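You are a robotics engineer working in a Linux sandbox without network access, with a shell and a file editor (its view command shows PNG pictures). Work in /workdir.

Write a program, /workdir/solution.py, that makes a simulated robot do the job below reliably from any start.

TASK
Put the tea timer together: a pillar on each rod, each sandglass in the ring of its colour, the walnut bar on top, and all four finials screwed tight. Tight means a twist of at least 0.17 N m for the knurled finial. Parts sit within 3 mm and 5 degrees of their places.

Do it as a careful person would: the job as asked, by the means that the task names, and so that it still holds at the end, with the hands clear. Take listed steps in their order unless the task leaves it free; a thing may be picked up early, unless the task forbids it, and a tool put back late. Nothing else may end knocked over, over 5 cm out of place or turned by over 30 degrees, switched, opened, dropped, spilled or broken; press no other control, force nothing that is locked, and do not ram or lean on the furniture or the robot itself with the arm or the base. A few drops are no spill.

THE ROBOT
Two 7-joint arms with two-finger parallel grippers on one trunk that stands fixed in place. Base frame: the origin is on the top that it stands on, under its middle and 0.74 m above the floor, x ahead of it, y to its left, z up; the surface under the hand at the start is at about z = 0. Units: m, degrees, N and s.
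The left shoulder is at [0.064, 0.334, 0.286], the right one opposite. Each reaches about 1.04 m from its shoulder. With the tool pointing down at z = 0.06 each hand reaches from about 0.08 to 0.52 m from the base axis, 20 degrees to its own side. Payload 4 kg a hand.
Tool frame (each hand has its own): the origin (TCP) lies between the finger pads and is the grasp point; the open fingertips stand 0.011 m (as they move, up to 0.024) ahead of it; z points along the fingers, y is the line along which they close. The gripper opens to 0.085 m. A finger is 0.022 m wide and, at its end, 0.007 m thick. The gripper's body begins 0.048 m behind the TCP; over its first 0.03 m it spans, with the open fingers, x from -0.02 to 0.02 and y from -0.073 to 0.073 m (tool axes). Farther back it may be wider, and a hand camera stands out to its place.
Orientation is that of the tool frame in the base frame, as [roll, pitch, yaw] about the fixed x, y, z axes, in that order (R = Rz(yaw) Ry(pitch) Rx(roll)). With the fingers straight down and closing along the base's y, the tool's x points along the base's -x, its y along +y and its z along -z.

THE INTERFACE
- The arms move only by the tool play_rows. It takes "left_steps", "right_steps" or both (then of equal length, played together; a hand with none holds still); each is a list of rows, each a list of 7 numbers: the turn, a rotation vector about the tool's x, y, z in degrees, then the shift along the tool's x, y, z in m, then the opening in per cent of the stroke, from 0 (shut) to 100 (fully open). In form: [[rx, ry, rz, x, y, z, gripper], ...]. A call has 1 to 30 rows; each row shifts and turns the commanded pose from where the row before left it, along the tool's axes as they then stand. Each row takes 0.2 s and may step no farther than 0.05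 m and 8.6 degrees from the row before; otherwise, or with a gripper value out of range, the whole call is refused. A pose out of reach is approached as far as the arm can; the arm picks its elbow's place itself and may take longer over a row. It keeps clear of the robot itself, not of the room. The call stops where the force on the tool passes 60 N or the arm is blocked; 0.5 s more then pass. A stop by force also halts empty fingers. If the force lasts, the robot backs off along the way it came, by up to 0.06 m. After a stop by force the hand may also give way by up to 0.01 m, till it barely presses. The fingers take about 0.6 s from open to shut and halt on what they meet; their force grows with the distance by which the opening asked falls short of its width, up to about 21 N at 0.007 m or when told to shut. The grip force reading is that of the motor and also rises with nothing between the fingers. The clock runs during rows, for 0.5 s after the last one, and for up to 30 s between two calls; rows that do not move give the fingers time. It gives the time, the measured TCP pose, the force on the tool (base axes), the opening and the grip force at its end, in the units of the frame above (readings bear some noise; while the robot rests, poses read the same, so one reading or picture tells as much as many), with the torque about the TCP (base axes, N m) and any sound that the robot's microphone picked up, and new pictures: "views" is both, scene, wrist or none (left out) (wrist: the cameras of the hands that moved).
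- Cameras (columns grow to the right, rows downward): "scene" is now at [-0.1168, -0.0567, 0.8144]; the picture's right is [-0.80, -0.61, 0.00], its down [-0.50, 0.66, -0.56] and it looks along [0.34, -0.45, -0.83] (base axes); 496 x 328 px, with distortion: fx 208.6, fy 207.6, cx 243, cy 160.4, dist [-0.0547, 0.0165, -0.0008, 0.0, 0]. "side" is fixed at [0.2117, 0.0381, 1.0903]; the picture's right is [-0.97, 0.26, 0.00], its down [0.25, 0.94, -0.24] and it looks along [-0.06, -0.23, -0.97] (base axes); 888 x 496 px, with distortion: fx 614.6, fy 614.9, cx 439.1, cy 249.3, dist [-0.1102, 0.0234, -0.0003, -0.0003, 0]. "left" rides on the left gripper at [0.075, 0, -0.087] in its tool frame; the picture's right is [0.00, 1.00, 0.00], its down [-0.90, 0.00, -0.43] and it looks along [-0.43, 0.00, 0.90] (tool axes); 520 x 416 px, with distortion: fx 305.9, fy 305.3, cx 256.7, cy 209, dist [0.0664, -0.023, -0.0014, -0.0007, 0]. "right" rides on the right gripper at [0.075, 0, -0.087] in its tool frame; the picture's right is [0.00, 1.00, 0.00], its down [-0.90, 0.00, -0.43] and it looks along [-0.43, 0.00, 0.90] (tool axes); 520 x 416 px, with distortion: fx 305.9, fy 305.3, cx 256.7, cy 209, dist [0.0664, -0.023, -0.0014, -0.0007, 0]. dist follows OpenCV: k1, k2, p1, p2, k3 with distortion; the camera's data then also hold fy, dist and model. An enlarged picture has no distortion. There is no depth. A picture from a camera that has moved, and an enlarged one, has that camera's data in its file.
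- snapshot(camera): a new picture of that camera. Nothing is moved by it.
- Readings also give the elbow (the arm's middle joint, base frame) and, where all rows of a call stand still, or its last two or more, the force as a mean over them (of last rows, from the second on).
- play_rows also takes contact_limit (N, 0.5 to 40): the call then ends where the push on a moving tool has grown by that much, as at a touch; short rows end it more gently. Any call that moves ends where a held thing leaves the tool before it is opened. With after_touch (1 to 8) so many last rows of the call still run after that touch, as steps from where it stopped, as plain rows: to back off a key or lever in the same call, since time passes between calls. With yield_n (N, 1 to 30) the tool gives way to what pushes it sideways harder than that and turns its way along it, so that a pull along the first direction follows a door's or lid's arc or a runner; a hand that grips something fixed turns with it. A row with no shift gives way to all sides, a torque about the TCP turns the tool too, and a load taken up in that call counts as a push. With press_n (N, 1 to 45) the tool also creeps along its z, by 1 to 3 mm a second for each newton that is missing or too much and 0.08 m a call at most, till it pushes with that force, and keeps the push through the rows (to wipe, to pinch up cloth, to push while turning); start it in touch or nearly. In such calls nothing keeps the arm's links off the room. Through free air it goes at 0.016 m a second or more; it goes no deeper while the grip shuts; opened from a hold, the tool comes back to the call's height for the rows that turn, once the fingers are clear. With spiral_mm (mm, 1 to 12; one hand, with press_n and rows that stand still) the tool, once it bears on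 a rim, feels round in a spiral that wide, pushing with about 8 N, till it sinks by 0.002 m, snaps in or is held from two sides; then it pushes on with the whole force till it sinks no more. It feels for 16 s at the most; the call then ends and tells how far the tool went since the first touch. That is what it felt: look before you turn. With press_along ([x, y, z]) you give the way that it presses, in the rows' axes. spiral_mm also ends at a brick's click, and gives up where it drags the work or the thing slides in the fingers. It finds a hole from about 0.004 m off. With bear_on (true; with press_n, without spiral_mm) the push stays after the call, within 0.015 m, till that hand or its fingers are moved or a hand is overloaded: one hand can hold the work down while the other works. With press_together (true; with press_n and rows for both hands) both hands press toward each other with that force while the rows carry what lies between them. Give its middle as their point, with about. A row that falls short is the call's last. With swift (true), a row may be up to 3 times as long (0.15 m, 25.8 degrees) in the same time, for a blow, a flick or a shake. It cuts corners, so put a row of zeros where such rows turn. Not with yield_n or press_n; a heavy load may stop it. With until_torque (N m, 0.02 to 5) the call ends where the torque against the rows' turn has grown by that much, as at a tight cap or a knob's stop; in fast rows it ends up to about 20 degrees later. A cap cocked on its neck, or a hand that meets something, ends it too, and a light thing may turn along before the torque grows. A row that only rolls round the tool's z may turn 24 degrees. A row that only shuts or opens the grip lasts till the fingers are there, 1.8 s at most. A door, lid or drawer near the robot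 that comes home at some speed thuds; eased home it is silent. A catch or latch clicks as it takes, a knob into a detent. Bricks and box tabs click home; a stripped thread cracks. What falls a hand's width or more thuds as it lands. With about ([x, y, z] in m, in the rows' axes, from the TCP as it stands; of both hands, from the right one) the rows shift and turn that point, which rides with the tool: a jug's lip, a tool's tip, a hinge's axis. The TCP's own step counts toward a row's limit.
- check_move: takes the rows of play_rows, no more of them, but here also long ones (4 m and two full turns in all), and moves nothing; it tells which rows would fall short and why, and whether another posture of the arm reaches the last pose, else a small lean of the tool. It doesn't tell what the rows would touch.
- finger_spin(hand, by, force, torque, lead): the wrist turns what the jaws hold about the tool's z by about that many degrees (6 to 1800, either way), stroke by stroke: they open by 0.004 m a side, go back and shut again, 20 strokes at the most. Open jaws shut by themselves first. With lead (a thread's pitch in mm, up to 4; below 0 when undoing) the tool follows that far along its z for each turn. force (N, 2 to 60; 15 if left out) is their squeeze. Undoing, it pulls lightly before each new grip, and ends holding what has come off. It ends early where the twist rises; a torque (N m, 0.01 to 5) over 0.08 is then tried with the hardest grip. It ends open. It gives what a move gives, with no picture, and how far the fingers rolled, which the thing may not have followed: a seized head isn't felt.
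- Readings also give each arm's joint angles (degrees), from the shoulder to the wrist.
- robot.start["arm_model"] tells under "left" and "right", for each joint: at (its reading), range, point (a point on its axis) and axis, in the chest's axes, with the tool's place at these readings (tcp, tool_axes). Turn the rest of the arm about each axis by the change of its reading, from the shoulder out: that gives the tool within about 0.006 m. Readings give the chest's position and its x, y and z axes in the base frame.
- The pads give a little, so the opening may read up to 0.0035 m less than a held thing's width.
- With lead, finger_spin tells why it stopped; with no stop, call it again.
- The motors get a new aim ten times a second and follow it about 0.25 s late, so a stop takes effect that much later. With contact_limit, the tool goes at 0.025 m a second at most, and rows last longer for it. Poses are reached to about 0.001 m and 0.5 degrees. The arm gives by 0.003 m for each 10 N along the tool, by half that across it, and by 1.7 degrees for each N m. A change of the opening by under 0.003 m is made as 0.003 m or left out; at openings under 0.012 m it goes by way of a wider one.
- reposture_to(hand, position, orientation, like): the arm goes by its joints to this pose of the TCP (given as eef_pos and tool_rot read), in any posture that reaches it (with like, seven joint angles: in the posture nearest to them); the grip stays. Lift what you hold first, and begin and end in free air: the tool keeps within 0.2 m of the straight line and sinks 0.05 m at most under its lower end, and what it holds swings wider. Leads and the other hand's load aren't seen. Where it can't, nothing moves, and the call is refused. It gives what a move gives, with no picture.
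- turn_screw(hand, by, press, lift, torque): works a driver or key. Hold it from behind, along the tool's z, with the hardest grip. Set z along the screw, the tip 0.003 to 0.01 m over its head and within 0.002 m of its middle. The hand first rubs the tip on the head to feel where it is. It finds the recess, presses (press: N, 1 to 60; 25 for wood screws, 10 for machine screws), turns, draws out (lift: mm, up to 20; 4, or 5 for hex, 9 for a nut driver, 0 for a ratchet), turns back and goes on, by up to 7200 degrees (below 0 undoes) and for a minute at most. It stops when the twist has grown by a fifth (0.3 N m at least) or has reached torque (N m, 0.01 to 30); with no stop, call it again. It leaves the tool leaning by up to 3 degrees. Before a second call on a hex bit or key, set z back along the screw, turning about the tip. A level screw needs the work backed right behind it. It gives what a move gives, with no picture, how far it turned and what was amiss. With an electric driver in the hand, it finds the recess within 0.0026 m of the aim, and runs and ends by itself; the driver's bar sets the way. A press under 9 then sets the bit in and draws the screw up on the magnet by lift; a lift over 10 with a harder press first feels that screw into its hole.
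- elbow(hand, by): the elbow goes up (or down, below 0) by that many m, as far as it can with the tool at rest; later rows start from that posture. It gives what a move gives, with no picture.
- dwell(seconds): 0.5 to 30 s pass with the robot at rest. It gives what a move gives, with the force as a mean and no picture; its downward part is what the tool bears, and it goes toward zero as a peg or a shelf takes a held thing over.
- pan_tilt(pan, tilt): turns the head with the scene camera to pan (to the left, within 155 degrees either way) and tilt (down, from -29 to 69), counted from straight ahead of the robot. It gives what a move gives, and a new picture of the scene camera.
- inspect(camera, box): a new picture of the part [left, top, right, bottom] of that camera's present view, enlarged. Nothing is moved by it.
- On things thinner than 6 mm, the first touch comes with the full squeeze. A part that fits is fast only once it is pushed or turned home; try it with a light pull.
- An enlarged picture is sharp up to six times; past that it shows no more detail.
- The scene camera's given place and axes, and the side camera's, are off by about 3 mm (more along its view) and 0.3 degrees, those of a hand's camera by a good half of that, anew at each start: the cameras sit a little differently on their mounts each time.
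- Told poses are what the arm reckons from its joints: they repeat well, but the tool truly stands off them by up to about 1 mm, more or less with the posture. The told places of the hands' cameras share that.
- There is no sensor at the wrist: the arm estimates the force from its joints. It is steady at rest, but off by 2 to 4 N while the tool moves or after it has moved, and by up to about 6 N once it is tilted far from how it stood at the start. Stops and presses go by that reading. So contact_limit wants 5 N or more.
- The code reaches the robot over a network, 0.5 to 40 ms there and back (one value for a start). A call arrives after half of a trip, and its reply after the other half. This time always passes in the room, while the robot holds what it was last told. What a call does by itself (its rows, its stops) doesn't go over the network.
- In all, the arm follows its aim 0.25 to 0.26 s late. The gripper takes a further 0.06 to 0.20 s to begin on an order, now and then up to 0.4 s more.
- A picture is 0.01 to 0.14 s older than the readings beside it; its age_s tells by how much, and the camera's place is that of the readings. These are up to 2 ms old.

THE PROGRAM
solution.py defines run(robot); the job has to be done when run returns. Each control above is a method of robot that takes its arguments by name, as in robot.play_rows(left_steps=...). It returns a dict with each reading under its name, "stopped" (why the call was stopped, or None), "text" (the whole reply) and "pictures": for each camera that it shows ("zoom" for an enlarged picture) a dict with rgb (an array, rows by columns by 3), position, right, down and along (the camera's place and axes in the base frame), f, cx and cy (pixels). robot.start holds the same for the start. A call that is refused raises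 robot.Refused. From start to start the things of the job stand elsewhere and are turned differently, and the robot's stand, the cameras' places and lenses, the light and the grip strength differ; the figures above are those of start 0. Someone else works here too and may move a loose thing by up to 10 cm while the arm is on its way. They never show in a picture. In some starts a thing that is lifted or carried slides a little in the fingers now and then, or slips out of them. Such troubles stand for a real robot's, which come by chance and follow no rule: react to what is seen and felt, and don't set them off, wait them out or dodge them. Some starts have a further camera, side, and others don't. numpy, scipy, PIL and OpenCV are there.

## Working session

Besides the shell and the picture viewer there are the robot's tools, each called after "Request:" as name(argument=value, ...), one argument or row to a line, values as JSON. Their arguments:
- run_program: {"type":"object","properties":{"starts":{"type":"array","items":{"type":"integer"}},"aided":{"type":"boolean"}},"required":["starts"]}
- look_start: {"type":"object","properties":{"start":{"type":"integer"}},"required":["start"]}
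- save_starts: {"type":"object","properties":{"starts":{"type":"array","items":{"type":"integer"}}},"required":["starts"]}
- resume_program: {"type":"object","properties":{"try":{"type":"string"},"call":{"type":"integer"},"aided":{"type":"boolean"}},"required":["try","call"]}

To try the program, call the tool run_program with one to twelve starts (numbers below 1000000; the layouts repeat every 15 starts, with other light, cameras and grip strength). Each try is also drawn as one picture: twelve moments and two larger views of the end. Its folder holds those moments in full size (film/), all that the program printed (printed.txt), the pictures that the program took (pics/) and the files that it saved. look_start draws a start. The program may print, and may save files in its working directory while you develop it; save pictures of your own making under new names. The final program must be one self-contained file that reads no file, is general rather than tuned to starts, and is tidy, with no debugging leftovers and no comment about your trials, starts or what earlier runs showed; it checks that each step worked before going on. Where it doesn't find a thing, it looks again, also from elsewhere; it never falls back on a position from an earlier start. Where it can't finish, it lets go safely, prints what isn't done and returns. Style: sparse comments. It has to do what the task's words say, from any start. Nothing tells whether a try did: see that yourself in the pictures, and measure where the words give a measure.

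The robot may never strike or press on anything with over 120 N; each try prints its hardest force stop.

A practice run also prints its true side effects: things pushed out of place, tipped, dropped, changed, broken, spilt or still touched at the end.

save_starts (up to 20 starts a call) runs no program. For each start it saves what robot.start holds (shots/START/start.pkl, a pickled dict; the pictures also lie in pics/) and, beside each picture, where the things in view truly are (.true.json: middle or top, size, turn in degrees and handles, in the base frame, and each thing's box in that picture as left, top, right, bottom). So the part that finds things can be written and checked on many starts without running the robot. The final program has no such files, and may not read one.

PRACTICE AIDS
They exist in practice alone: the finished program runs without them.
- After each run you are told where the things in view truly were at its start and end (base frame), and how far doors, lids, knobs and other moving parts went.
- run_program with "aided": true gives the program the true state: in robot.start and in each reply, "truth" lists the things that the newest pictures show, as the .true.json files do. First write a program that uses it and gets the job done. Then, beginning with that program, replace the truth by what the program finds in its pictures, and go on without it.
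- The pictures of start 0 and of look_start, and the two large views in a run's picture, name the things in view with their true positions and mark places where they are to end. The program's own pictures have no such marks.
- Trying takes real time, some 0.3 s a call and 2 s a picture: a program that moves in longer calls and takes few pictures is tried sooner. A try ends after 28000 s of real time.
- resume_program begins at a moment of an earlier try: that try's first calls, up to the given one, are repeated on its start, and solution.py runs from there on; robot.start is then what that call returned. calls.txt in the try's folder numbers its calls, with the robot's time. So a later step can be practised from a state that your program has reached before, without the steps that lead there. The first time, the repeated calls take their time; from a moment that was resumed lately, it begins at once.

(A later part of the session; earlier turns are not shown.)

```bash
cd /workdir && cat src/e_sight.py
```

```text
# ---------------------------------------------------------------- pictures

# The least and greatest hue in degrees, and the saturations at which a colour begins and is full.
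HUES = {"red": (-35, 18, 0.12, 0.3), "walnut": (16, 50, 0.12, 0.28), "wood": (46, 88, 0.09, 0.2),
        "brass": (48, 86, 0.36, 0.56), "yellow": (72, 108, 0.16, 0.4), "green": (114, 180, 0.1, 0.28)}
GREY = 128.0


def tint(colours, hue):
    """How surely balanced colours have a hue, from 0 to 1."""
    red, green, blue = np.moveaxis(np.log(np.maximum(colours, 0) + 4), -1, 0)
    saturation = np.hypot(red - green, green - blue)
    if hue in HUES:
        low, high, pale, full = HUES[hue]
        angle = np.degrees(np.arctan2(green - blue, red - green))
        return ramp(angle, low - 5, low + 5) * ramp(angle, high + 5, high - 5) * ramp(saturation, pale, full)
    return ramp(np.abs(green - np.log(GREY) + 0.33), 0.72, 0.62) * ramp(saturation, 0.2, 0.13)


def balance(rgb):
    """The gains that make the picture's commonest pale colour, the table's, a plain grey."""
    colours = cv2.blur(np.float32(rgb), (5, 5))[::4, ::4].reshape(-1, 3)
    colours = colours[(colours.min(1) > 45) & (colours.max(1) < 235)]
    chroma = -np.diff(np.log(colours), axis=1)
    bins = np.arange(-0.3, 0.5, 0.01)
    counts = np.histogram2d(*chroma.T, [bins, bins], weights=np.exp(-(chroma ** 2).sum(1) / 0.05))[0]
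    peak = np.unravel_index(ndimage.gaussian_filter(counts, 1.5).argmax(), counts.shape)
    return GREY / np.median(colours[np.abs(chroma - bins[list(peak)]).max(1) < 0.04], axis=0)


def camera_pose(picture):
    return frame(picture["position"], np.stack([picture[key] for key in ("right", "down", "along")], 1))


def sample(image, pixels):
    pixels = np.float32(pixels)
    flat = pixels.reshape(-1, 2)
    flat = np.resize(flat, (len(flat) // 1000 + 1, 1000, 2))
    values = cv2.remap(image, flat, None, cv2.INTER_LINEAR, borderMode=cv2.BORDER_REPLICATE)
    return values.reshape((-1,) + image.shape[2:])[:pixels[..., 0].size].reshape(pixels.shape[:-1] + image.shape[2:])


def crossed(solid, eye, points, margin):
    """Whether the lines of sight to the points pass through a solid."""
    into, half = solid
    start, half = apply(into, eye), half + margin
    way = apply(into, points) - start
    flat = slice(-1 if len(half) == 2 else -3, None)
    with np.errstate(all="ignore"):
        a, b = [(side * half[flat] - start[flat]) / way[:, flat] for side in (-1, 1)]
        near, far = np.minimum(a, b).max(1), np.maximum(a, b).min(1)
        if len(half) == 2:
            square, toward = (way[:, :2] ** 2).sum(1), -way[:, :2] @ start[:2]
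            root = np.sqrt(toward ** 2 - square * (start[:2] @ start[:2] - half[0] ** 2))
            near, far = np.maximum(near, (toward - root) / square), np.minimum(far, (toward + root) / square)
    return (near < far) & (far > 0) & (near < 1 - 0.003 / np.linalg.norm(way, axis=1))


def hand_solids(tool, gap):
    """What the gripper hides from its own camera."""
    tip = fingertips(gap)
    parts = [((0.023, 0.008, 0.04), 0.004, tip - 0.04), ((0.026, 0.012, 0.04), 0.012, tip - 0.058),
             ((0.036, 0.030, 0.04), 0.014, tip - 0.082)]
    solids = [box(tool @ frame((0, side * (gap / 2 + out), 0)), size, foot)
              for size, out, foot in parts for side in (-1, 1)]
    return solids + [box(tool, (0.04, 0.146, 0.03), -0.078)]


class View:
    """A picture with its camera, and the parts of the robot that stand in its way."""

    def __init__(self, picture, balls, solids, gain=1.0, correction=np.eye(4)):
        self.rgb = np.float32(picture["rgb"] * gain)
        self.told = camera_pose(picture)
        self.pose = self.told @ correction
        self.focal = np.array([picture["f"], picture.get("fy", picture["f"])])
        self.centre = np.array([picture["cx"], picture["cy"]])
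        self.size = np.array(self.rgb.shape[1::-1])
        self.lens = picture.get("dist", np.zeros(5))
        self.balls, self.solids, self.tints = balls, solids, {}

    @property
    def eye(self):
        return self.pose[:3, 3]

    def project(self, points):
        local = (points - self.eye) @ self.pose[:3, :3]
        x, y = np.moveaxis(local[..., :2] / np.maximum(local[..., 2:], 1e-3), -1, 0)
        k1, k2, p1, p2, k3 = self.lens
        square = np.minimum(x * x + y * y, 3.0)
        scale = 1 + square * (k1 + square * (k2 + square * k3)) + 2 * (p1 * y + p2 * x)
        return np.stack([x * scale + p2 * square, y * scale + p1 * square], -1) * self.focal + self.centre

    def frames(self, points, border=3):
        pixels = self.project(points)
        ahead = (points - self.eye) @ self.pose[:3, 2] > 0.02
        return ahead & (pixels > border).all(-1) & (pixels < self.size - 1 - border).all(-1)

    def sees(self, points, solids=(), own=()):
        seen = self.frames(points)
        points = points[seen]
        reach = np.linalg.norm(points - self.eye, axis=1, keepdims=True)
        balls = self.balls[:, :3] - self.eye
        along = np.float32((points - self.eye) / reach) @ np.float32(balls.T)
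        passing = (along ** 2 > (balls ** 2).sum(1) - self.balls[:, 3] ** 2) & (along > 0) & (along < reach)
        hidden = passing.any(1)
        for group, margin in ((self.solids, 0.0005), (solids, 0.001), (own, -0.0005)):
            for solid in group:
                hidden |= crossed(solid, self.eye, points, margin)
        seen[seen] = ~hidden
        return seen

    def tinted(self, hue):
        if hue not in self.tints:
            self.tints[hue] = np.float32(tint(cv2.GaussianBlur(self.rgb, (0, 0), 0.7), hue))
        return self.tints[hue]


# ---------------------------------------------------------------- fitting edges

def edge_rows(hue, points, tangent, face, other, outward=None):
    """Points on an edge with its direction, the two faces that meet there, and the way out of its colour."""
    columns = np.broadcast_arrays(points, tangent, face, other, face + other if outward is None else outward)
    return hue, np.stack(columns, -2).reshape(-1, 5, 3)


def circle_edges(hue, at, radius, face=UP, side=1):
    out, along = spokes(int(12 + 1500 * radius))
    return [edge_rows(hue, at + radius * out, along, face, face, side * out)]


def lathe_edges(hue, profile, x=0.0):
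    """The rims and flanks of a turned shape, given by its radii and heights from the foot up."""
    profile = np.array([(0, profile[0][1]), *profile, (0, profile[-1][1])])
    faces, rows = unit(np.diff(profile, axis=0)[:, ::-1] * [1, -1]), []
    for (radius, z), *pair in zip(profile[1:-1], faces, faces[1:]):
        out, along = spokes(int(12 + 2000 * radius))
        rows.append(edge_rows(hue, (x, 0, z) + radius * out, along, *(a * out + b * UP for a, b in pair)))
    out = spokes(60)[0][:, None]
    for low, high, (a, b) in zip(profile, profile[1:], faces):
        if high[1] - low[1] > 0.003:
            radii, heights = np.linspace(low, high, 4 + int((high[1] - low[1]) / 0.005))[1:-1].T[..., None]
            facets = [a * out @ turn(2, side * np.pi / 60) + b * UP for side in (-1, 1)]
            rows.append(edge_rows(hue, (x, 0, 0) + radii * out + heights * UP, a * UP - b * out, *facets))
    return rows


def box_edges(hue, size):
    half, axes, rows = np.array(size) / 2, np.eye(3), []
    for i, j, k in ((0, 1, 2), (1, 2, 0), (2, 0, 1)):
        steps = np.linspace(-half[i], half[i], 3 + int(size[i] / 0.005))[1:-1, None] * axes[i] + half[2] * UP
        rows += [edge_rows(hue, steps + (a + b) * half, axes[i], a, b)
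                 for a in (axes[j], -axes[j]) for b in (axes[k], -axes[k])]
    return rows


@cache
def edges_of(kind, colour, upright):
    height, radius = HEIGHT.get(kind), WIDTH.get(kind, 0) / 2
    if kind == "pillar":
        rows = lathe_edges("brass", [(radius, 0), (radius, height)])
        rows += circle_edges("hole", height * UP, BORE) + circle_edges("hole", 0 * UP, BORE, -UP)
    elif kind == "glass":
        cap = [(radius - BEVEL, 0), (radius, BEVEL), (radius, CAP)]
        rows = lathe_edges(colour, cap) + lathe_edges(colour, [(out, height - z) for out, z in cap[::-1]])
    elif kind == "finial" and upright:
        rows = lathe_edges("brass", [(radius, 0), (radius, DRUM)]) + circle_edges("any", height * UP, 0.003)
    elif kind == "finial":
        rows = lathe_edges("brass", [(radius, 0), (radius, DRUM), *KNOB]) + circle_edges("hole", 0 * UP, 0.003, -UP)
    elif kind == "bar":
        rows = box_edges("walnut", BAR)
        rows += [row for x in RODS for row in circle_edges("hole", (x, 0, height), BAR_HOLE)]
    elif kind == "holder":
        rows = box_edges("wood", HOLDER)
        rows += [row for x in SOCKETS for row in circle_edges("any", (x, 0, HOLDER[2]), 0.0095)]
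    else:
        rows = box_edges("any", SLAB)
        rows += [row for x in RODS for row in lathe_edges("any", [(0.003, SLAB[2]), (0.003, 0.132)], x)]
        for hue, x in RINGS.items():
            rows += circle_edges(hue, (x, 0, SLAB[2]), RING_RADIUS)
            rows += circle_edges(hue, (x, 0, SLAB[2]), RING_BORE, side=-1)
        if colour == "walnut":
            rows += [(hue, part + np.outer([1, 0, 0, 0, 0], BAR_SEAT * UP)) for hue, part in box_edges(colour, BAR)]
    return np.concatenate([[hue] * len(part) for hue, part in rows]), np.concatenate([part for _, part in rows])


class Match:
    """The edges of a thing that a view should show, and the likely edges of the picture near them."""

    def __init__(self, view, thing, solids, reach):
        hues, rows = edges_of(thing.kind, thing.colour, thing.upright)
        toward = apply(inverse(thing.pose), view.eye) - rows[:, 0]
        facing = (rows[:, 2:4] * toward[:, None]).sum(-1) > 0
        marking = (rows[:, 2] == rows[:, 3]).all(-1)
        crease = facing.all(1) & ~marking
        shown = facing.any(1) & (~crease | (np.abs(rows[:, 2] * rows[:, 3]).sum(-1) < 0.5))
        points = apply(thing.pose, rows[:, 0])
        shown[shown] = ~np.any([crossed(own, view.eye, points[shown], -0.0005) for own in solids_of(thing)], 0)
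        self.view, self.whole = view, max((shown & ~crease).sum(), 1)
        shown[shown] = view.sees(points[shown], solids)
        hues, rows, points, self.crease = hues[shown], rows[shown], points[shown], crease[shown]
        self.hues, self.points, self.pixels = hues, rows[:, 0], view.project(points)
        along, out = [view.project(points + 1e-4 * rows[:, k] @ thing.pose[:3, :3].T) - self.pixels for k in (1, 4)]
        self.normals = unit(along[:, ::-1] * [1, -1])
        self.normals *= np.where((self.normals * out).sum(1, keepdims=True) < 0, -1, 1)
        self.scale = view.focal[0] / max(np.linalg.norm(thing.middle - view.eye), 0.08)
        self.reach = max(reach * self.scale, 2.5)
        self.offsets, self.merits = self.edges()

    def edges(self):
        steps = np.arange(-np.ceil(self.reach) - 4, np.ceil(self.reach) + 4.1, 0.5)
        line = self.pixels[:, None] + steps[:, None] * self.normals[:, None]
        beside = self.normals[:, None, ::-1] * [1, -1]
        colours = np.mean([sample(self.view.rgb, line + k * beside) for k in (-1, 0, 1)], 0)
        slope = ndimage.gaussian_filter1d(colours, 1.4, axis=1, order=1) * 2
        strength = np.linalg.norm(slope, axis=-1) / np.sqrt(ndimage.uniform_filter1d(colours.mean(-1), 9, axis=1) + 10)
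        inner, outer = np.roll(colours, 4, axis=1), np.roll(colours, -4, axis=1)
        fits = np.ones(strength.shape)
        for hue in set(self.hues) - {"any"}:
            k = self.hues == hue
            if hue == "hole":
                fits[k] = slope[k].sum(-1) > 0
            else:
                fits[k] = 0.25 + 0.75 * tint(inner[k], hue) * (1 - 0.6 * tint(outer[k], hue) * ~self.crease[k, None])
        before, after = np.roll(strength, 1, axis=1), np.roll(strength, -1, axis=1)
        peak = (strength > before) & (strength >= after) & (np.abs(steps) <= self.reach)
        merits = peak * fits * ramp(strength, 0.15, 0.9)
        offsets = steps + 0.25 * (before - after) / np.minimum(before + after - 2 * strength, -1e-6)
        best = np.argsort(-merits, axis=1)[:, :5]
        return np.take_along_axis(offsets, best, 1), np.take_along_axis(merits, best, 1)

    def moved(self, pose):
        """How far the thing's edges go along their normals if it takes another pose."""
        return ((self.view.project(apply(pose, self.points)) - self.pixels) * self.normals).sum(1)

    def pull(self, moved, blur):
        """The offset that each edge is drawn to, and how firmly."""
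        weights = self.merits * np.exp(-0.5 * ((self.offsets - moved[:, None]) / blur) ** 2)
        total = weights.sum(1)
        return (weights * self.offsets).sum(1) / (total + 1e-9), total / (total + 0.3)

    def support(self):
        """The merit of the picture's edge at each outline point."""
        blur = max(0.9, 0.0005 * self.scale)
        return (self.merits * np.exp(-0.5 * (self.offsets / blur) ** 2)).max(1, initial=0)[~self.crease]


def adjust(views, placed, solids, spread, reach):
    """The step, of about the given spread, for which placed(view, step) lies on each view's edges."""
    step, spread = np.zeros(len(spread)), np.array(spread) + 1e-7
    for share in (1.0, 0.4, 0.1):
        matches = [Match(view, placed(view, step), solids, share * reach) for view in views]
        slopes = [np.stack([match.moved(placed(match.view, step + 1e-4 * axis).pose) / 1e-4
                            for axis in np.eye(len(step))], 1) for match in matches]
        change = np.zeros(len(step))
        for sharpness in (0.7, 0.55, 0.4, 0.3, 0.22, 0.22):
            system, drive = np.diag(spread ** -2.0), -step / spread ** 2
            for match, slope in zip(matches, slopes):
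                blur = max(sharpness * match.reach, 0.7)
                offsets, weights = match.pull(slope @ change, blur)
                weights = weights / (blur + 0.3) ** 2
                system, drive = system + slope.T * weights @ slope, drive + slope.T @ (weights * offsets)
            change = np.linalg.solve(system, drive)
        step = step + change
    return step


def rated(view, thing, solids):
    """The thing with the share of its outline that is in sight, and how well the picture bears that out."""
    support = (match := Match(view, thing, solids, 0)).support()
    return replace(thing, seen=len(support) / match.whole, score=support.sum() / (len(support) + 5))


def fit(view, thing, solids, spread, reach, pivot=None):
    """The thing laid on the picture's edges; it may shift and turn by about spread in the pivot's axes."""
    pivot = frame(thing.middle) if pivot is None else pivot

    def placed(_, step):
        return replace(thing, pose=pivot @ nudge(step) @ inverse(pivot) @ thing.pose)

    return rated(view, placed(view, adjust([view], placed, solids, spread, reach)), solids)


# ---------------------------------------------------------------- finding things

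def grid(low, high, step):
    x, y = np.meshgrid(np.arange(low[0], high[0], step), np.arange(low[1], high[1], step), indexing="ij")
    return np.stack([x, y, 0 * x], -1)


def hue_of(thing):
    return {"bar": "walnut", "holder": "wood"}.get(thing.kind, thing.colour or "brass")


def stencils(thing, step):
    """For level cuts through a thing at the origin: the height, and what lies in and around it."""
    if thing.kind == "ring":
        out = np.linalg.norm(grid([-10 * step] * 2, [10.5 * step] * 2, step), axis=-1)
        off = np.abs(out - (RING_RADIUS + RING_BORE) / 2)
        yield SLAB[2], off < 0.0025, (off > 0.006) & (off < 0.011)
        return
    for solid in solids_of(thing)[:2 if thing.kind == "glass" else 1]:
        pose, half = inverse(solid[0]), solid[1]
        reach = step * np.ceil((np.linalg.norm(pose[:2, 3]) + np.linalg.norm(half) + 0.014) / step)
        distance = solid_distance(solid, grid([-reach] * 2, [reach + step / 2] * 2, step) + pose[2, 3] * UP)
        rise = half[-1] - 0.004 if thing.upright else 0.0
        for height in pose[2, 3] + np.arange(rise, min(0.03 - rise, rise - 0.001), -0.022):
            yield round(height, 3), distance < -0.001, (distance > 0.007) & (distance < 0.014)


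def spot(view, thing, near, within, solids, most):
    """The places, and headings, at which the view's colours best fit a thing that rests like this one."""
    is_long = thing.kind in ("holder", "bar")
    step = 0.005 if is_long else 0.003
    headings = np.radians(np.arange(0, 180, 7.5 if is_long else 180 if thing.upright else 15))
    colour = view.tinted(hue_of(thing))
    floor = grid(near - within, near + within, step)
    framed = np.argwhere(view.frames(floor + thing.middle))
    if not len(framed):
        return []
    floor = floor[tuple(slice(max(low - 8, 0), high + 9) for low, high in zip(framed.min(0), framed.max(0)))]
    cuts, scores = {}, []
    for angle in headings:
        total = weight = 0.0
        for height, *masks in stencils(replace(thing, pose=frame(rot=turn(2, angle)) @ thing.pose), step):
            if height not in cuts:
                seen = np.float32(view.sees(floor + height * UP, solids))
                cuts[height] = np.dstack([seen * sample(colour, view.project(floor + height * UP)), seen])
            inside, around = [cv2.filter2D(cuts[height], -1, mask / mask.sum(), borderType=cv2.BORDER_CONSTANT)
                              for mask in masks]
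            share = np.minimum(inside[..., 1], 2 * around[..., 1])
            contrast = inside[..., 0] / (inside[..., 1] + 0.02) - around[..., 0] / (around[..., 1] + 0.02)
            total, weight = total + share * contrast, weight + 0.8 * share + 0.2
        scores.append(total / weight)
    best, score = np.argmax(scores, 0), np.max(scores, 0)
    peaks = np.argwhere((score > 0.16) & (score == ndimage.maximum_filter(score, 9)))
    peaks = sorted(map(tuple, peaks), key=lambda peak: -score[peak])[:most]
    return [replace(thing, pose=frame(floor[peak], turn(2, headings[best[peak]])) @ thing.pose, score=score[peak])
            for peak in peaks]


def spot_base(view, near, within, solids):
    """Poses of the base that pairs of coloured rings point to."""
    rings = [ring for hue in RINGS for ring in spot(view, Thing("ring", frame(), hue), near, within, solids, 4)]
    seeds = []
    for a, b in combinations(rings, 2):
        span, way = RINGS[b.colour] - RINGS[a.colour], b.at - a.at
        if span and abs(np.linalg.norm(way) - span) < 0.008:
            pose = frame(a.at, turn(2, np.arctan2(way[1], way[0]))) @ frame((-RINGS[a.colour], 0, 0))
            seeds.append(Thing("base", pose, score=(a.score + b.score) / 2))
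    return seeds


def colour_field(views, hue, near, solids):
    """A function that tells for points around near how well the views agree on the hue being there."""
    step, low = 0.004, near * [1, 1, 0] - [0.16, 0.16, 0.004]
    cells = low + step * np.moveaxis(np.indices((81, 81, 42)), 0, -1)
    tints = np.array([sample(view.tinted(hue), view.project(cells)) * view.frames(cells) for view in views])
    live = ndimage.binary_dilation((tints > 0.3).sum(0) > 1)
    live[live] = np.min([cells[live][:, 2]] + [solid_distance(solid, cells[live]) for solid in solids], 0) > 0.001
    seen, values = np.array([view.sees(cells[live], solids) for view in views]), np.zeros(live.shape)
    values[live] = (seen.sum(0) > 1) * np.exp((seen * np.log(tints[:, live] + 0.1)).sum(0) / np.maximum(seen.sum(0), 1))
    strong = cells[ndimage.gaussian_filter(values, 1) > 0.3]
    return strong, lambda points: ndimage.map_coordinates(values, np.moveaxis((points - low) / step, -1, 0), order=1)


def marrow(kind):
    """Points in the coloured body of a thing and points just outside it, from its middle."""
    half, radius, around = HEIGHT[kind] / 2, WIDTH[kind] / 2, spokes(6)[0]
    if kind == "bar":
        plate = grid((-0.1, -0.015), (0.11, 0.02), 0.015).reshape(-1, 3)
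        return plate, np.concatenate([plate[1::3] + [0, y, 0] for y in (-0.03, 0.03)] + [np.outer([-0.12, 0.12], [1, 0, 0])])
    heights = {"pillar": np.linspace(0.003, 0.083, 9), "finial": [0.003, 0.009, 0.02],
               "glass": [0.003, 0.011, 0.022, 0.084, 0.092]}[kind]
    axis = np.outer(np.array(heights) - half, UP)
    core = [axis] + [axis[:2 if kind == "finial" else None] + 0.6 * radius * out for out in around]
    shell = [axis + (radius + 0.007) * out for out in around] + [np.outer([-half - 0.007, half + 0.007] * 4, UP)]
    return np.concatenate(core), np.concatenate(shell)


def unearth(views, thing, near, solids):
    """Poses, however odd, in which the views may show the thing near a point, with their scores over all views."""
    strong, field = colour_field(views, hue_of(thing), near, solids)
    if not len(strong):
        return []
    random, (core, shell), count = np.random.default_rng(len(strong)), marrow(thing.kind), 600

    def merit(poses):
        return field(apply(poses, core)).mean(-1) - 0.5 * field(apply(poses, shell)).mean(-1)

    poses = frame(random.choice(strong, count),
                  turn(2, random.uniform(0, 2 * np.pi, count)) @ turn(1, random.choice(TILTS[thing.kind], count)))
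    merits = merit(poses)
    for spread in np.geomspace(0.4 * np.abs(core).max(), 0.001, 60):
        spin = Rotation.from_rotvec(random.normal(size=(count, 3)) * spread / np.abs(core).max()).as_matrix()
        tries = poses @ frame(random.normal(size=(count, 3)) * spread * 0.6, spin)
        better = (gains := merit(tries)) > merits
        poses[better], merits[better] = tries[better], gains[better]
    seeds, axis, is_round = [], 2 * (thing.kind != "bar"), thing.kind == "finial"
    for pose in poses[np.argsort(-merits)][:(merits > 0.4 * merits.max()).sum()]:
        if all(np.linalg.norm(pose[:3, 3] - seed[:3, 3]) > (0.025 if is_round else 0.008)
               or not is_round and np.linalg.norm(pose[:3, axis] - seed[:3, axis]) > 0.45 for seed in seeds):
            seeds.append(pose)
    if is_round:
        rots = [turn(2, yaw) @ turn(1, tilt) for tilt in TILTS["finial"] for yaw in YAWS[::5 if tilt else 99]]
        seeds = [frame(apply(seed, core.mean(0)), rot) @ frame(-core.mean(0)) for seed in seeds[:3] for rot in rots]
    return [fit_all(views, thing, seed, solids) for seed in (seeds if is_round else seeds[:12])]


def fit_all(views, thing, middle, solids):
    """The thing laid on the edges of several views, from a rough pose of its middle."""
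    def placed(_, step):
        return replace(thing, pose=middle @ nudge(step) @ frame(-HEIGHT[thing.kind] / 2 * UP))

    spin = 0.004 / np.abs(marrow(thing.kind)[0]).max()
    for reach in (0.007, 0.003):
        middle = middle @ nudge(adjust(views, placed, solids, [0.004] * 3 + [spin] * 3, reach))
    shown = [rated(view, placed(view, np.zeros(6)), solids) for view in views]
    seen = np.array([one.seen for one in shown])
    return replace(shown[0], seen=np.sort(seen)[-2], score=seen @ [one.score for one in shown] / (seen.sum() + 0.1))
```

```bash
cd /workdir && cat src/f_eyes.py; cat t21.py
```

```text
# ---------------------------------------------------------------- keeping track of things

WANTED = {("base", ""): 1, ("holder", ""): 1, ("bar", ""): 1, **{("glass", hue): 1 for hue in RINGS},
          ("pillar", ""): 4, ("finial", ""): 4}
PASS_MARK = {"base": 0.6, "holder": 0.52, "bar": 0.58, "glass": 0.4, "finial": 0.45, "pillar": 0.3}
KEEP_MARK = {"bar": 0.35, "glass": 0.24, "finial": 0.28}
HELD_MARK = {"bar": 0.45, "glass": 0.24, "finial": 0.36, "pillar": 0.2}
FALLEN_MARK, CLOSE = 0.4, 0.5
CELL = 0.01
CELLS = grid((-0.5, -0.9), (1.0, 0.9), CELL)


def standing(kind):
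    """The usual ways in which a thing rests at the origin."""
    return {"bar": [frame(BAR_REST * UP), frame()], "base": []}.get(kind, [frame()])


def lying(kind):
    return frame((-HEIGHT[kind] / 2, 0, WIDTH[kind] / 2), turn(1, np.pi / 2))


def settled(thing, solids):
    """The thing with the small errors taken out that its resting on something rules out; None if it rests on nothing."""
    axis, tilts = thing.pose[:3, 2], TILTS[thing.kind]
    if axis[2] < 0 and (thing.kind in ("pillar", "bar") or thing.kind == "glass" and axis[2] < -0.5):
        axis = -axis
    off = np.abs(tilts - np.arccos(min(axis[2], 1)))
    if off.min() < 0.004 / np.abs(marrow(thing.kind)[0]).max():
        axis = (turn(2, np.arctan2(axis[1], axis[0])) @ turn(1, tilts[off.argmin()]))[:, 2]
    across = unit(np.cross(axis, thing.pose[:3, 0]))
    pose = frame(thing.middle - HEIGHT[thing.kind] / 2 * axis, np.stack([np.cross(across, axis), across, axis], 1))
    skin = apply(pose, edges_of(thing.kind, thing.colour, False)[1][:, 0])
    gaps = np.min([skin[:, 2]] + [solid_distance(solid, skin) for solid in solids], 0)
    drop = gaps[skin[:, 2] < skin[:, 2].min() + 0.0015].min()
    return replace(thing, pose=shifted(pose, -drop * (abs(drop) < 0.004) * UP)) if gaps.min() < 0.004 else None


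def refit(view, thing, solids, reach):
    """A resting thing fitted anew, free to move as it could on what it rests on."""
    is_long = thing.kind in ("base", "holder", "bar") or not thing.upright
    tilt = 0.02 * (thing.kind == "pillar" and thing.support is not None)
    return fit(view, thing, solids, (reach, reach, 0, tilt, tilt, 10 * reach * is_long), reach)


def convincing(thing, share):
    mark = PASS_MARK[thing.kind] + 0.1 * (not thing.upright) - 0.17 * (thing.colour == "walnut")
    return thing.seen > share and thing.score > mark


def disc(radius):
    return np.linalg.norm(grid([-radius] * 2, [radius + CELL / 2] * 2, CELL), axis=-1) < radius + 0.003


class Ground:
    """What a run of views shows of the table: where it is bare, and what else stands on it."""

    def __init__(self):
        self.votes = np.zeros(CELLS.shape[:2])
        self.reset()

    def reset(self):
        self.views = []
        self.seen, self.bare, self.studied = np.zeros((3,) + CELLS.shape[:2], bool)

    @staticmethod
    def read(view, solids):
        seen = view.sees(CELLS, solids)
        return seen, seen & (sample(view.tinted("table"), view.project(CELLS)) > 0.5)

    def vote(self, view, solids):
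        seen, bare = self.read(view, solids)
        self.votes += 2 * bare - seen

    def add(self, view, solids):
        seen, bare = self.read(view, solids)
        self.views.append(view)
        self.seen |= seen
        self.bare |= bare
        self.studied |= ndimage.binary_erosion(seen & (np.linalg.norm(CELLS - view.eye, axis=-1) < CLOSE), disc(0.02))

    def outline(self):
        """The corners of the hull around the large bare stretches, as cell numbers."""
        labels = ndimage.label(ndimage.binary_opening(self.votes > 0, disc(0.02)))[0]
        sizes = np.bincount(labels.ravel(), labels.ravel() > 0)
        cells = np.argwhere(sizes[labels] > max(0.08 * sizes.max(), 1))
        return cv2.convexHull(np.int32(cells if len(cells) else [(0, 0)]))[:, 0]

    def table(self):
        return cv2.fillConvexPoly(np.zeros(self.votes.shape, np.uint8), self.outline()[:, ::-1].copy(), 1) > 0

    def holds(self, thing, margin=-0.02):
        """Whether the thing is that far within the table's outline."""
        cell = (thing.middle - CELLS[0, 0])[:2] / CELL
        return cv2.pointPolygonTest(self.outline(), cell.tolist(), True) * CELL > margin

    def edges(self):
        """The table's long edges with other things seen beyond them: the way out, and how far it is."""
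        outline, edges = self.outline(), []
        corners = cv2.approxPolyDP(outline, 2, True)[:, 0]
        for a, b in zip(corners, np.roll(corners, -1, axis=0)):
            out = unit((b - a)[::-1] * [1, -1])
            beyond = ndimage.map_coordinates(self.votes, (np.linspace(a, b, 20) + 4 * out).T, order=0)
            if np.linalg.norm(b - a) * CELL > 0.25 and (beyond < 0).mean() > 0.4:
                edges.append((*out, (outline @ out).max() * CELL + CELLS[0, 0, :2] @ out))
        return np.reshape(edges, (-1, 3))

    @staticmethod
    def room(space):
        """Each cell's distance from the known things and the robot's feet."""
        feet = [cylinder(frame(arm.shoulder * [1, 1, 0]), 0.05, 0.1) for arm in space.arms] + TRUNK_SOLIDS
        return np.min([solid_distance(solid, CELLS + 0.015 * UP) for solid in space.solids() + feet], 0)

    def clutter(self, space):
        """Points in whatever stands on the table besides the known things."""
        taken = self.seen & ~self.bare & ndimage.binary_erosion(self.table(), disc(0.02)) & (self.room(space) > 0.025)
        feet = CELLS[ndimage.binary_opening(taken, np.ones((2, 2)))]
        points = feet[:, None] + np.arange(0.01, 0.24, 0.015)[:, None] * UP
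        clear = np.any([view.sees(points) & (sample(view.tinted("table"), view.project(points)) > 0.5)
                        for view in self.views], 0)
        return points[np.cumsum(clear, 1) == 0]

    def clearings(self, space, thing, near, count):
        """Poses for the thing on bare spots, the nearest first; one that is not upright may also be laid down."""
        radius = 0.12 if thing.kind == "bar" else 0.04 if thing.upright else 0.06
        free = ndimage.binary_erosion(self.bare & self.table(), disc(radius)) & (self.room(space) > radius + 0.015)
        spots = CELLS[::4, ::4][free[::4, ::4]]
        spots = spots[np.argsort(np.linalg.norm(spots - near, axis=1))[:2 * count:2]]
        poses = [shifted(rest.pose, BAR_REST * UP) for rest in space.things if (rest.kind, thing.kind) == ("rest", "bar")]
        for i, spot in enumerate(spots):
            poses.append(frame(spot, turn(2, heading(thing.pose))))
            if not thing.upright and thing.kind != "bar":
                poses.append(frame(spot, turn(2, 2.4 * i)) @ lying(thing.kind))
        return poses

    def riddle(self, space, near):
        """The spot most likely to hold a missing thing; it then counts as studied."""
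        open_cells = ndimage.binary_dilation(self.table(), disc(0.06), mask=~self.seen)
        open_cells &= ~self.studied & (self.room(space) > 0.005)
        promise = ndimage.gaussian_filter(open_cells * np.where(self.bare, 0.05, 1.0 + self.seen), 2.2) * open_cells
        promise = np.minimum(promise, 0.8) * np.exp(-np.linalg.norm(CELLS - near, axis=-1) / 0.2)
        spot = CELLS[np.unravel_index(promise.argmax(), promise.shape)]
        self.studied |= np.linalg.norm(CELLS - spot, axis=-1) < 0.04
        return spot


class Eyes:
    """Takes pictures, and keeps the list of things true to them."""

    def __init__(self, drive):
        self.drive, self.space = drive, drive.space
        pictures = drive.reading["pictures"]
        self.gains = {camera: [balance(picture["rgb"])] for camera, picture in pictures.items()}
        self.corrections = {camera: np.eye(4) for camera in pictures}
        self.mounts = {arm: inverse(drive.tool(arm)) @ camera_pose(pictures[arm.name]) for arm in self.space.arms}
        self.ground, self.leads, self.unsure = Ground(), [], set()

    def view(self, camera, picture):
        drive, balls, solids = self.drive, [MAST[:-1] if camera == "scene" else MAST], list(TRUNK_SOLIDS)
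        for arm in self.space.arms:
            if arm.name == camera:
                balls += [arm.column, drive.balls(arm)[:10]]
                solids += hand_solids(drive.tool(arm), drive.gap(arm))
            else:
                balls += [arm.column, drive.balls(arm)]
        return View(picture, np.concatenate(balls), solids, np.median(self.gains[camera], 0), self.corrections[camera])

    def snapshot(self, camera):
        picture = self.drive.call("snapshot", camera=camera)["pictures"][camera]
        self.gains[camera].append(balance(picture["rgb"]))
        return self.view(camera, picture)

    def panorama(self, zoom=2.8):
        """The head camera's view, pieced together from enlarged parts."""
        whole = self.drive.call("snapshot", camera="scene")["pictures"]["scene"]
        size = np.array(whole["rgb"].shape[1::-1])
        focal, centre = zoom * whole["f"], zoom * np.array([whole["cx"], whole["cy"]])
        rgb = np.zeros((*np.int32(zoom * size[::-1]), 3), np.uint8)
        for share in np.ndindex(3, 3):
            corner = np.array(share) / 2 * (size - size / zoom)
            part = self.drive.call("inspect", camera="scene", box=np.int32([*corner, *corner + size / zoom]).tolist())
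            part = part["pictures"]["zoom"]
            scale = focal / part["f"]
            onto = np.c_[scale * np.eye(2), centre - scale * np.array([part["cx"], part["cy"]])]
            cv2.warpAffine(part["rgb"], onto, rgb.shape[1::-1], rgb, borderMode=cv2.BORDER_TRANSPARENT)
        return self.view("scene", {**part, "rgb": rgb, "f": focal, "cx": centre[0], "cy": centre[1]})

    def look_at(self, point, eyes=()):
        """A view of the point by a free hand's camera, from a place away from the given ones."""
        drive = self.drive
        options = [(stop.cost + np.linalg.norm(drive.miss(arm, stop.poses[0])), arm, stop.poses)
                   for arm in self.space.arms if arm not in drive.held
                   for stop in self.space.lookouts(arm, point, self.mounts[arm])
                   if all(np.linalg.norm((stop.poses[0] @ self.mounts[arm])[:3, 3] - eye) > 0.15 for eye in eyes)]
        for _, arm, poses in sorted(options, key=lambda option: option[0])[:4]:
            with suppress(Blocked):
                drive.travel(arm, poses)
                return self.snapshot(arm.name)
        return None

    def known(self, kind, colour=""):
        return [thing for thing in self.space.things if thing.kind == kind and colour in ("", thing.colour)]

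    def missing(self):
        return [key for key, count in WANTED.items() if len(self.known(*key)) < count]

    def move(self, thing, pose):
        for rider in self.space.things:
            if rider.support is thing:
                rider.pose = pose @ inverse(thing.pose) @ rider.pose
        thing.pose = pose

    def finds(self, view, kind, colour, near, within, besides=None):
        """Things of a kind that the view shows besides the known ones; doubtful ones are noted as leads."""
        others = [thing for thing in self.space.things if besides is None or besides not in (thing, thing.support)]
        solids = [solid for thing in others for solid in solids_of(thing)]
        rivals = [thing for thing in others if thing.kind not in ("holder", "rest")]
        for seeds in self.seeds(view, kind, colour, near, within, solids):
            fits = [refit(view, seed, solids, 0.008 if kind in ("base", "holder", "bar") else 0.005) for seed in seeds]
            for thing in sorted(fits, key=lambda thing: -thing.score):
                is_new = all(np.hypot(*(thing.middle - other.middle)[:2]) > 0.018 for other in rivals)
                if is_new and convincing(thing, 0.5) and (thing.support or self.stands_free(view, thing, solids)):
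                    rivals.append(thing)
                    if self.is_plain(view, thing):
                        yield thing
                    elif self.ground.holds(thing, 0.015):
                        self.leads.append((thing.score, thing.middle))

    def is_plain(self, view, thing):
        """Whether one view is enough to be sure of a find; a part that may have fallen takes several."""
        if thing.kind in WIDTH and self.drive.mishap is not None:
            return thing.support and np.linalg.norm(thing.middle - view.eye) < CLOSE
        return thing.upright and (thing.support or thing.kind != "pillar")

    def seeds(self, view, kind, colour, near, within, solids):
        """Lists of rough poses worth fitting."""
        if kind == "base":
            yield spot_base(view, near, within, solids)
        for holder in self.known("holder") if kind == "pillar" else []:
            pillars = [Thing(kind, holder.pose @ frame((x, 0, SOCKET_FLOOR)), support=holder) for x in SOCKETS]
            yield [pillar for pillar in pillars if np.abs(pillar.at - near).max() < within]
        yield [seed for pose in standing(kind) for seed in spot(view, Thing(kind, pose, colour), near, within, solids, 6)]
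        if kind in ("pillar", "glass", "finial"):
            yield spot(view, Thing(kind, lying(kind), colour), near, within, solids, 6)

    def stands_free(self, view, thing, solids):
        """Whether the thing is on the table and clear of the solids, with mostly bare table around it."""
        if thing.kind in WIDTH and Space.thing_gap(balls_of(thing), solids) < -0.004:
            return False
        reach = np.linalg.norm(solids_of(thing)[0][1][:2]) + 0.02 + 0.04 * (not thing.upright)
        points = thing.middle * [1, 1, 0] + reach * spokes(36)[0]
        points = points[view.sees(points, solids + solids_of(thing))]
        is_bare = sample(view.tinted("table"), view.project(points)) > 0.5
        return self.ground.holds(thing) and is_bare.sum() > 0.55 * len(points)

    def track(self, view, thing):
        """Brings a thing's place up to date; tells whether the view shows it."""
        is_close = np.linalg.norm(thing.middle - view.eye) < CLOSE
        near, far = [refit(view, thing, self.space.solids([thing]), reach) for reach in (0.003, 0.009)]
        found = far if far.score > near.score + 0.03 else near
        if not convincing(found, 0.06 if thing.kind == "base" else 0.25):
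            is_faint = near.seen > 0.25 and near.score > KEEP_MARK.get(thing.kind, 1)
            found = next(self.finds(view, thing.kind, thing.colour, thing.at, 0.13, thing), near if is_faint else None)
        if found and (is_close or np.linalg.norm(found.middle - thing.middle) > 0.02):
            self.move(thing, found.pose)
            thing.support = found.support
        return found is not None

    def shows(self, view, thing):
        """Whether the view shows the thing where it is thought to be."""
        found = fit(view, thing, self.space.solids([thing]), (0.001, 0.001, 0.002, 0.02, 0.02, 0), 0.003)
        return convincing(found, 0.25) and not strayed(found.pose, thing.pose, 0.003)

    def review(self, view):
        """Tracks the loose things that the view shows from close by, or that are not yet sure."""
        held = [thing for thing, _ in self.drive.held.values()]
        for thing in list(self.space.things):
            is_loose = thing.kind != "rest" and thing not in held and getattr(thing.support, "kind", "") != "base"
            if is_loose and (thing in self.unsure or np.linalg.norm(thing.middle - view.eye) < CLOSE):
                if rated(view, thing, self.space.solids([thing])).seen > 0.6 and self.track(view, thing):
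                    self.unsure.discard(thing)

    def take_in(self, view):
        """Tracks the known things, adds missing ones and maps the ground."""
        self.review(view)
        self.ground.vote(view, self.space.solids())
        for (kind, colour), count in WANTED.items():
            lacking = count - len(self.known(kind, colour))
            for thing in islice(self.finds(view, kind, colour, CELLS.mean((0, 1)), 0.8), lacking):
                self.space.things.append(thing)
                if kind == "bar" and thing.at[2] > BAR_REST / 2 and not self.known("rest"):
                    self.space.things.append(Thing("rest", shifted(thing.pose, -thing.at[2] * UP)))
        self.ground.add(view, self.space.solids())
        self.update_space()

    def update_space(self):
        self.space.fence(self.space.things, self.ground.edges())
        self.space.clutter = KDTree(self.ground.clutter(self.space))

    def search(self):
        """Looks with every camera, then from elsewhere for as long as something is missing."""
        self.ground.reset()
        self.unsure, mishap, visited = set(self.space.things), self.drive.mishap, []
        if "side" in self.gains:
            self.take_in(self.snapshot("side"))
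        self.take_in(self.panorama())
        for arm in self.space.arms:
            self.take_in(self.snapshot(arm.name))
        for pan in (-60, 0, 60):
            if not self.known("base"):
                self.drive.call("pan_tilt", pan=pan, tilt=60)
                self.take_in(self.panorama())
        near = np.mean([thing.at for thing in self.space.things] or [CELLS.mean((0, 1))], 0)
        if mishap is not None:
            near = mishap
            self.leads += [(0.42, near)] + [(0.33, thing.at) for thing in self.space.things if thing.kind not in WIDTH]
        for attempt in range(14):
            if not self.missing():
                break
            leads = [(score - 0.7 * np.linalg.norm(spot - near), spot) for score, spot in self.leads
                     if all(np.linalg.norm(spot - other) > 0.06 for other in visited)]
            spot = max(leads, key=lambda lead: lead[0])[1] if leads else self.ground.riddle(self.space, near)
            visited += [spot] * bool(leads)
            self.rummage(spot, 4 if leads or attempt > 7 else 1)
        self.leads, self.drive.mishap = [], mishap if self.missing() else None

    def rummage(self, spot, looks):
        """Looks at a spot from several sides for missing things, however they lie."""
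        views = []
        while self.missing() and len(views) < looks:
            view = self.look_at(spot, [view.eye for view in views])
            if view:
                views.append(view)
                self.take_in(view)
            if len(views) > 2 if view else len(views) == 2:
                for kind, colour in self.missing():
                    self.piece_together(views, Thing(kind, frame(), colour), spot)
            if not view:
                return

    def piece_together(self, views, wanted, spot):
        """Adds the wanted part if the views agree on it, and it rests on something and is not a known one."""
        solids = self.space.solids()
        twins = [solid for thing in self.known(wanted.kind) for solid in solids_of(thing)]
        found = unearth(views, wanted, spot, solids) if wanted.kind in WIDTH else []
        for thing in sorted(found, key=lambda thing: -thing.score):
            thing = thing.score > FALLEN_MARK + 0.1 * (thing.kind == "bar") and thing.seen > 0.3 and settled(thing, solids)
            if thing and self.ground.holds(thing) and Space.thing_gap(balls_of(thing), twins) > -0.004:
                self.space.things.append(thing)
                self.update_space()
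                return

    def calibrate(self, arm, base):
        """Finds how a hand's camera truly sits, from views of the base with the wrist rolled three ways."""
        points = np.concatenate([grid((-0.06, -0.06), (0.07, 0.07), 0.03).reshape(-1, 3) + z * UP for z in (0.21, 0.25)])
        poses = self.space.rolls(arm, base.at + points, np.radians(np.linspace(-100, 100, 9)))
        costs = self.space.pose_cost(arm, poses, STROKE, self.space.solids()) + 12 * np.linalg.norm(points - 0.2 * UP, axis=1)
        if not np.isfinite(costs.min()):
            return
        poses, views = poses[costs.argmin()], []
        self.drive.travel(arm, poses)
        for leg in (poses[:1], poses[1:5], poses[5:]):
            self.drive.follow(arm, leg)
            views.append(self.snapshot(arm.name))
            self.take_in(views[-1])

        def placed(view, step):
            return replace(base, pose=view.pose @ inverse(nudge(step[6:])) @ inverse(view.pose) @ base.pose @ nudge(step))

        spread = [0.005, 0.005, 0, 0, 0, 0.02] + [0.002] * 3 + [0.004] * 3
        step = adjust(views, placed, self.space.solids([base]), spread, 0.007)
        self.corrections[arm.name] = self.corrections[arm.name] @ nudge(step[6:])
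        self.move(base, base.pose @ nudge(step))

    def gauge(self, arm, view):
        """Measures how the held thing has tilted or slid in the fingers; tells whether the view shows it there."""
        thing, tool = self.drive.held[arm][0], self.drive.tool(arm)
        solids, swing = self.space.solids([thing]), 0.005 * (thing.kind == "bar")
        pads = frame(apply(tool, 0.01 * UP), turn(2, np.arctan2(tool[1, 1], tool[0, 1]) - np.pi / 2))
        found = fit(view, thing, solids, (0, 0.0003, 0, 0.004, 0.01, swing), 0.003, pads)
        seeds = [replace(thing, pose=pads @ frame(-drop * UP, turn(1, tilt)) @ inverse(pads) @ thing.pose)
                 for tilt in (0, -0.12, 0.12) for drop in (0, 0.007)]
        for sideways in (0, 0.003):
            slid = max((fit(view, seed, solids, (sideways, 0.0003, 0.005, 0.004, 0.1, swing), 0.006, pads) for seed in seeds),
                       key=lambda slid: slid.score)
            if slid.score > found.score + 0.05 + 20 * sideways and strayed(slid.pose, found.pose, 0.0014):
                found = slid
        is_held = found.seen > 0.2 and found.score > HELD_MARK[thing.kind]
        if is_held:
            self.drive.held[arm], thing.pose = (thing, inverse(tool) @ found.pose), found.pose
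        return is_held
from dv import *
S=load('019_start22'); sp,g=rebuild('019_start22',62,S); L,R=sp.arms
a=np.radians([141.2,-1.4,-9.7,128.7,24.7,45.2,102.8])*L.signs; b=np.array([-1.2115,0.2881,0,1.7558,0,1.0976,-0.0334]); o=np.concatenate(R.body(np.radians([-50.0,-15.1,0.3,105.1,0.0,89.9,1.0])*R.signs,hand_balls(.03)))
for x,y in ((a,b),(b,a)):
    t0=time.time(); r=sp.route(L,x,y,hand_balls(.028),sp.solids(),o); print(r and np.degrees(r).round(0),time.time()-t0)
```

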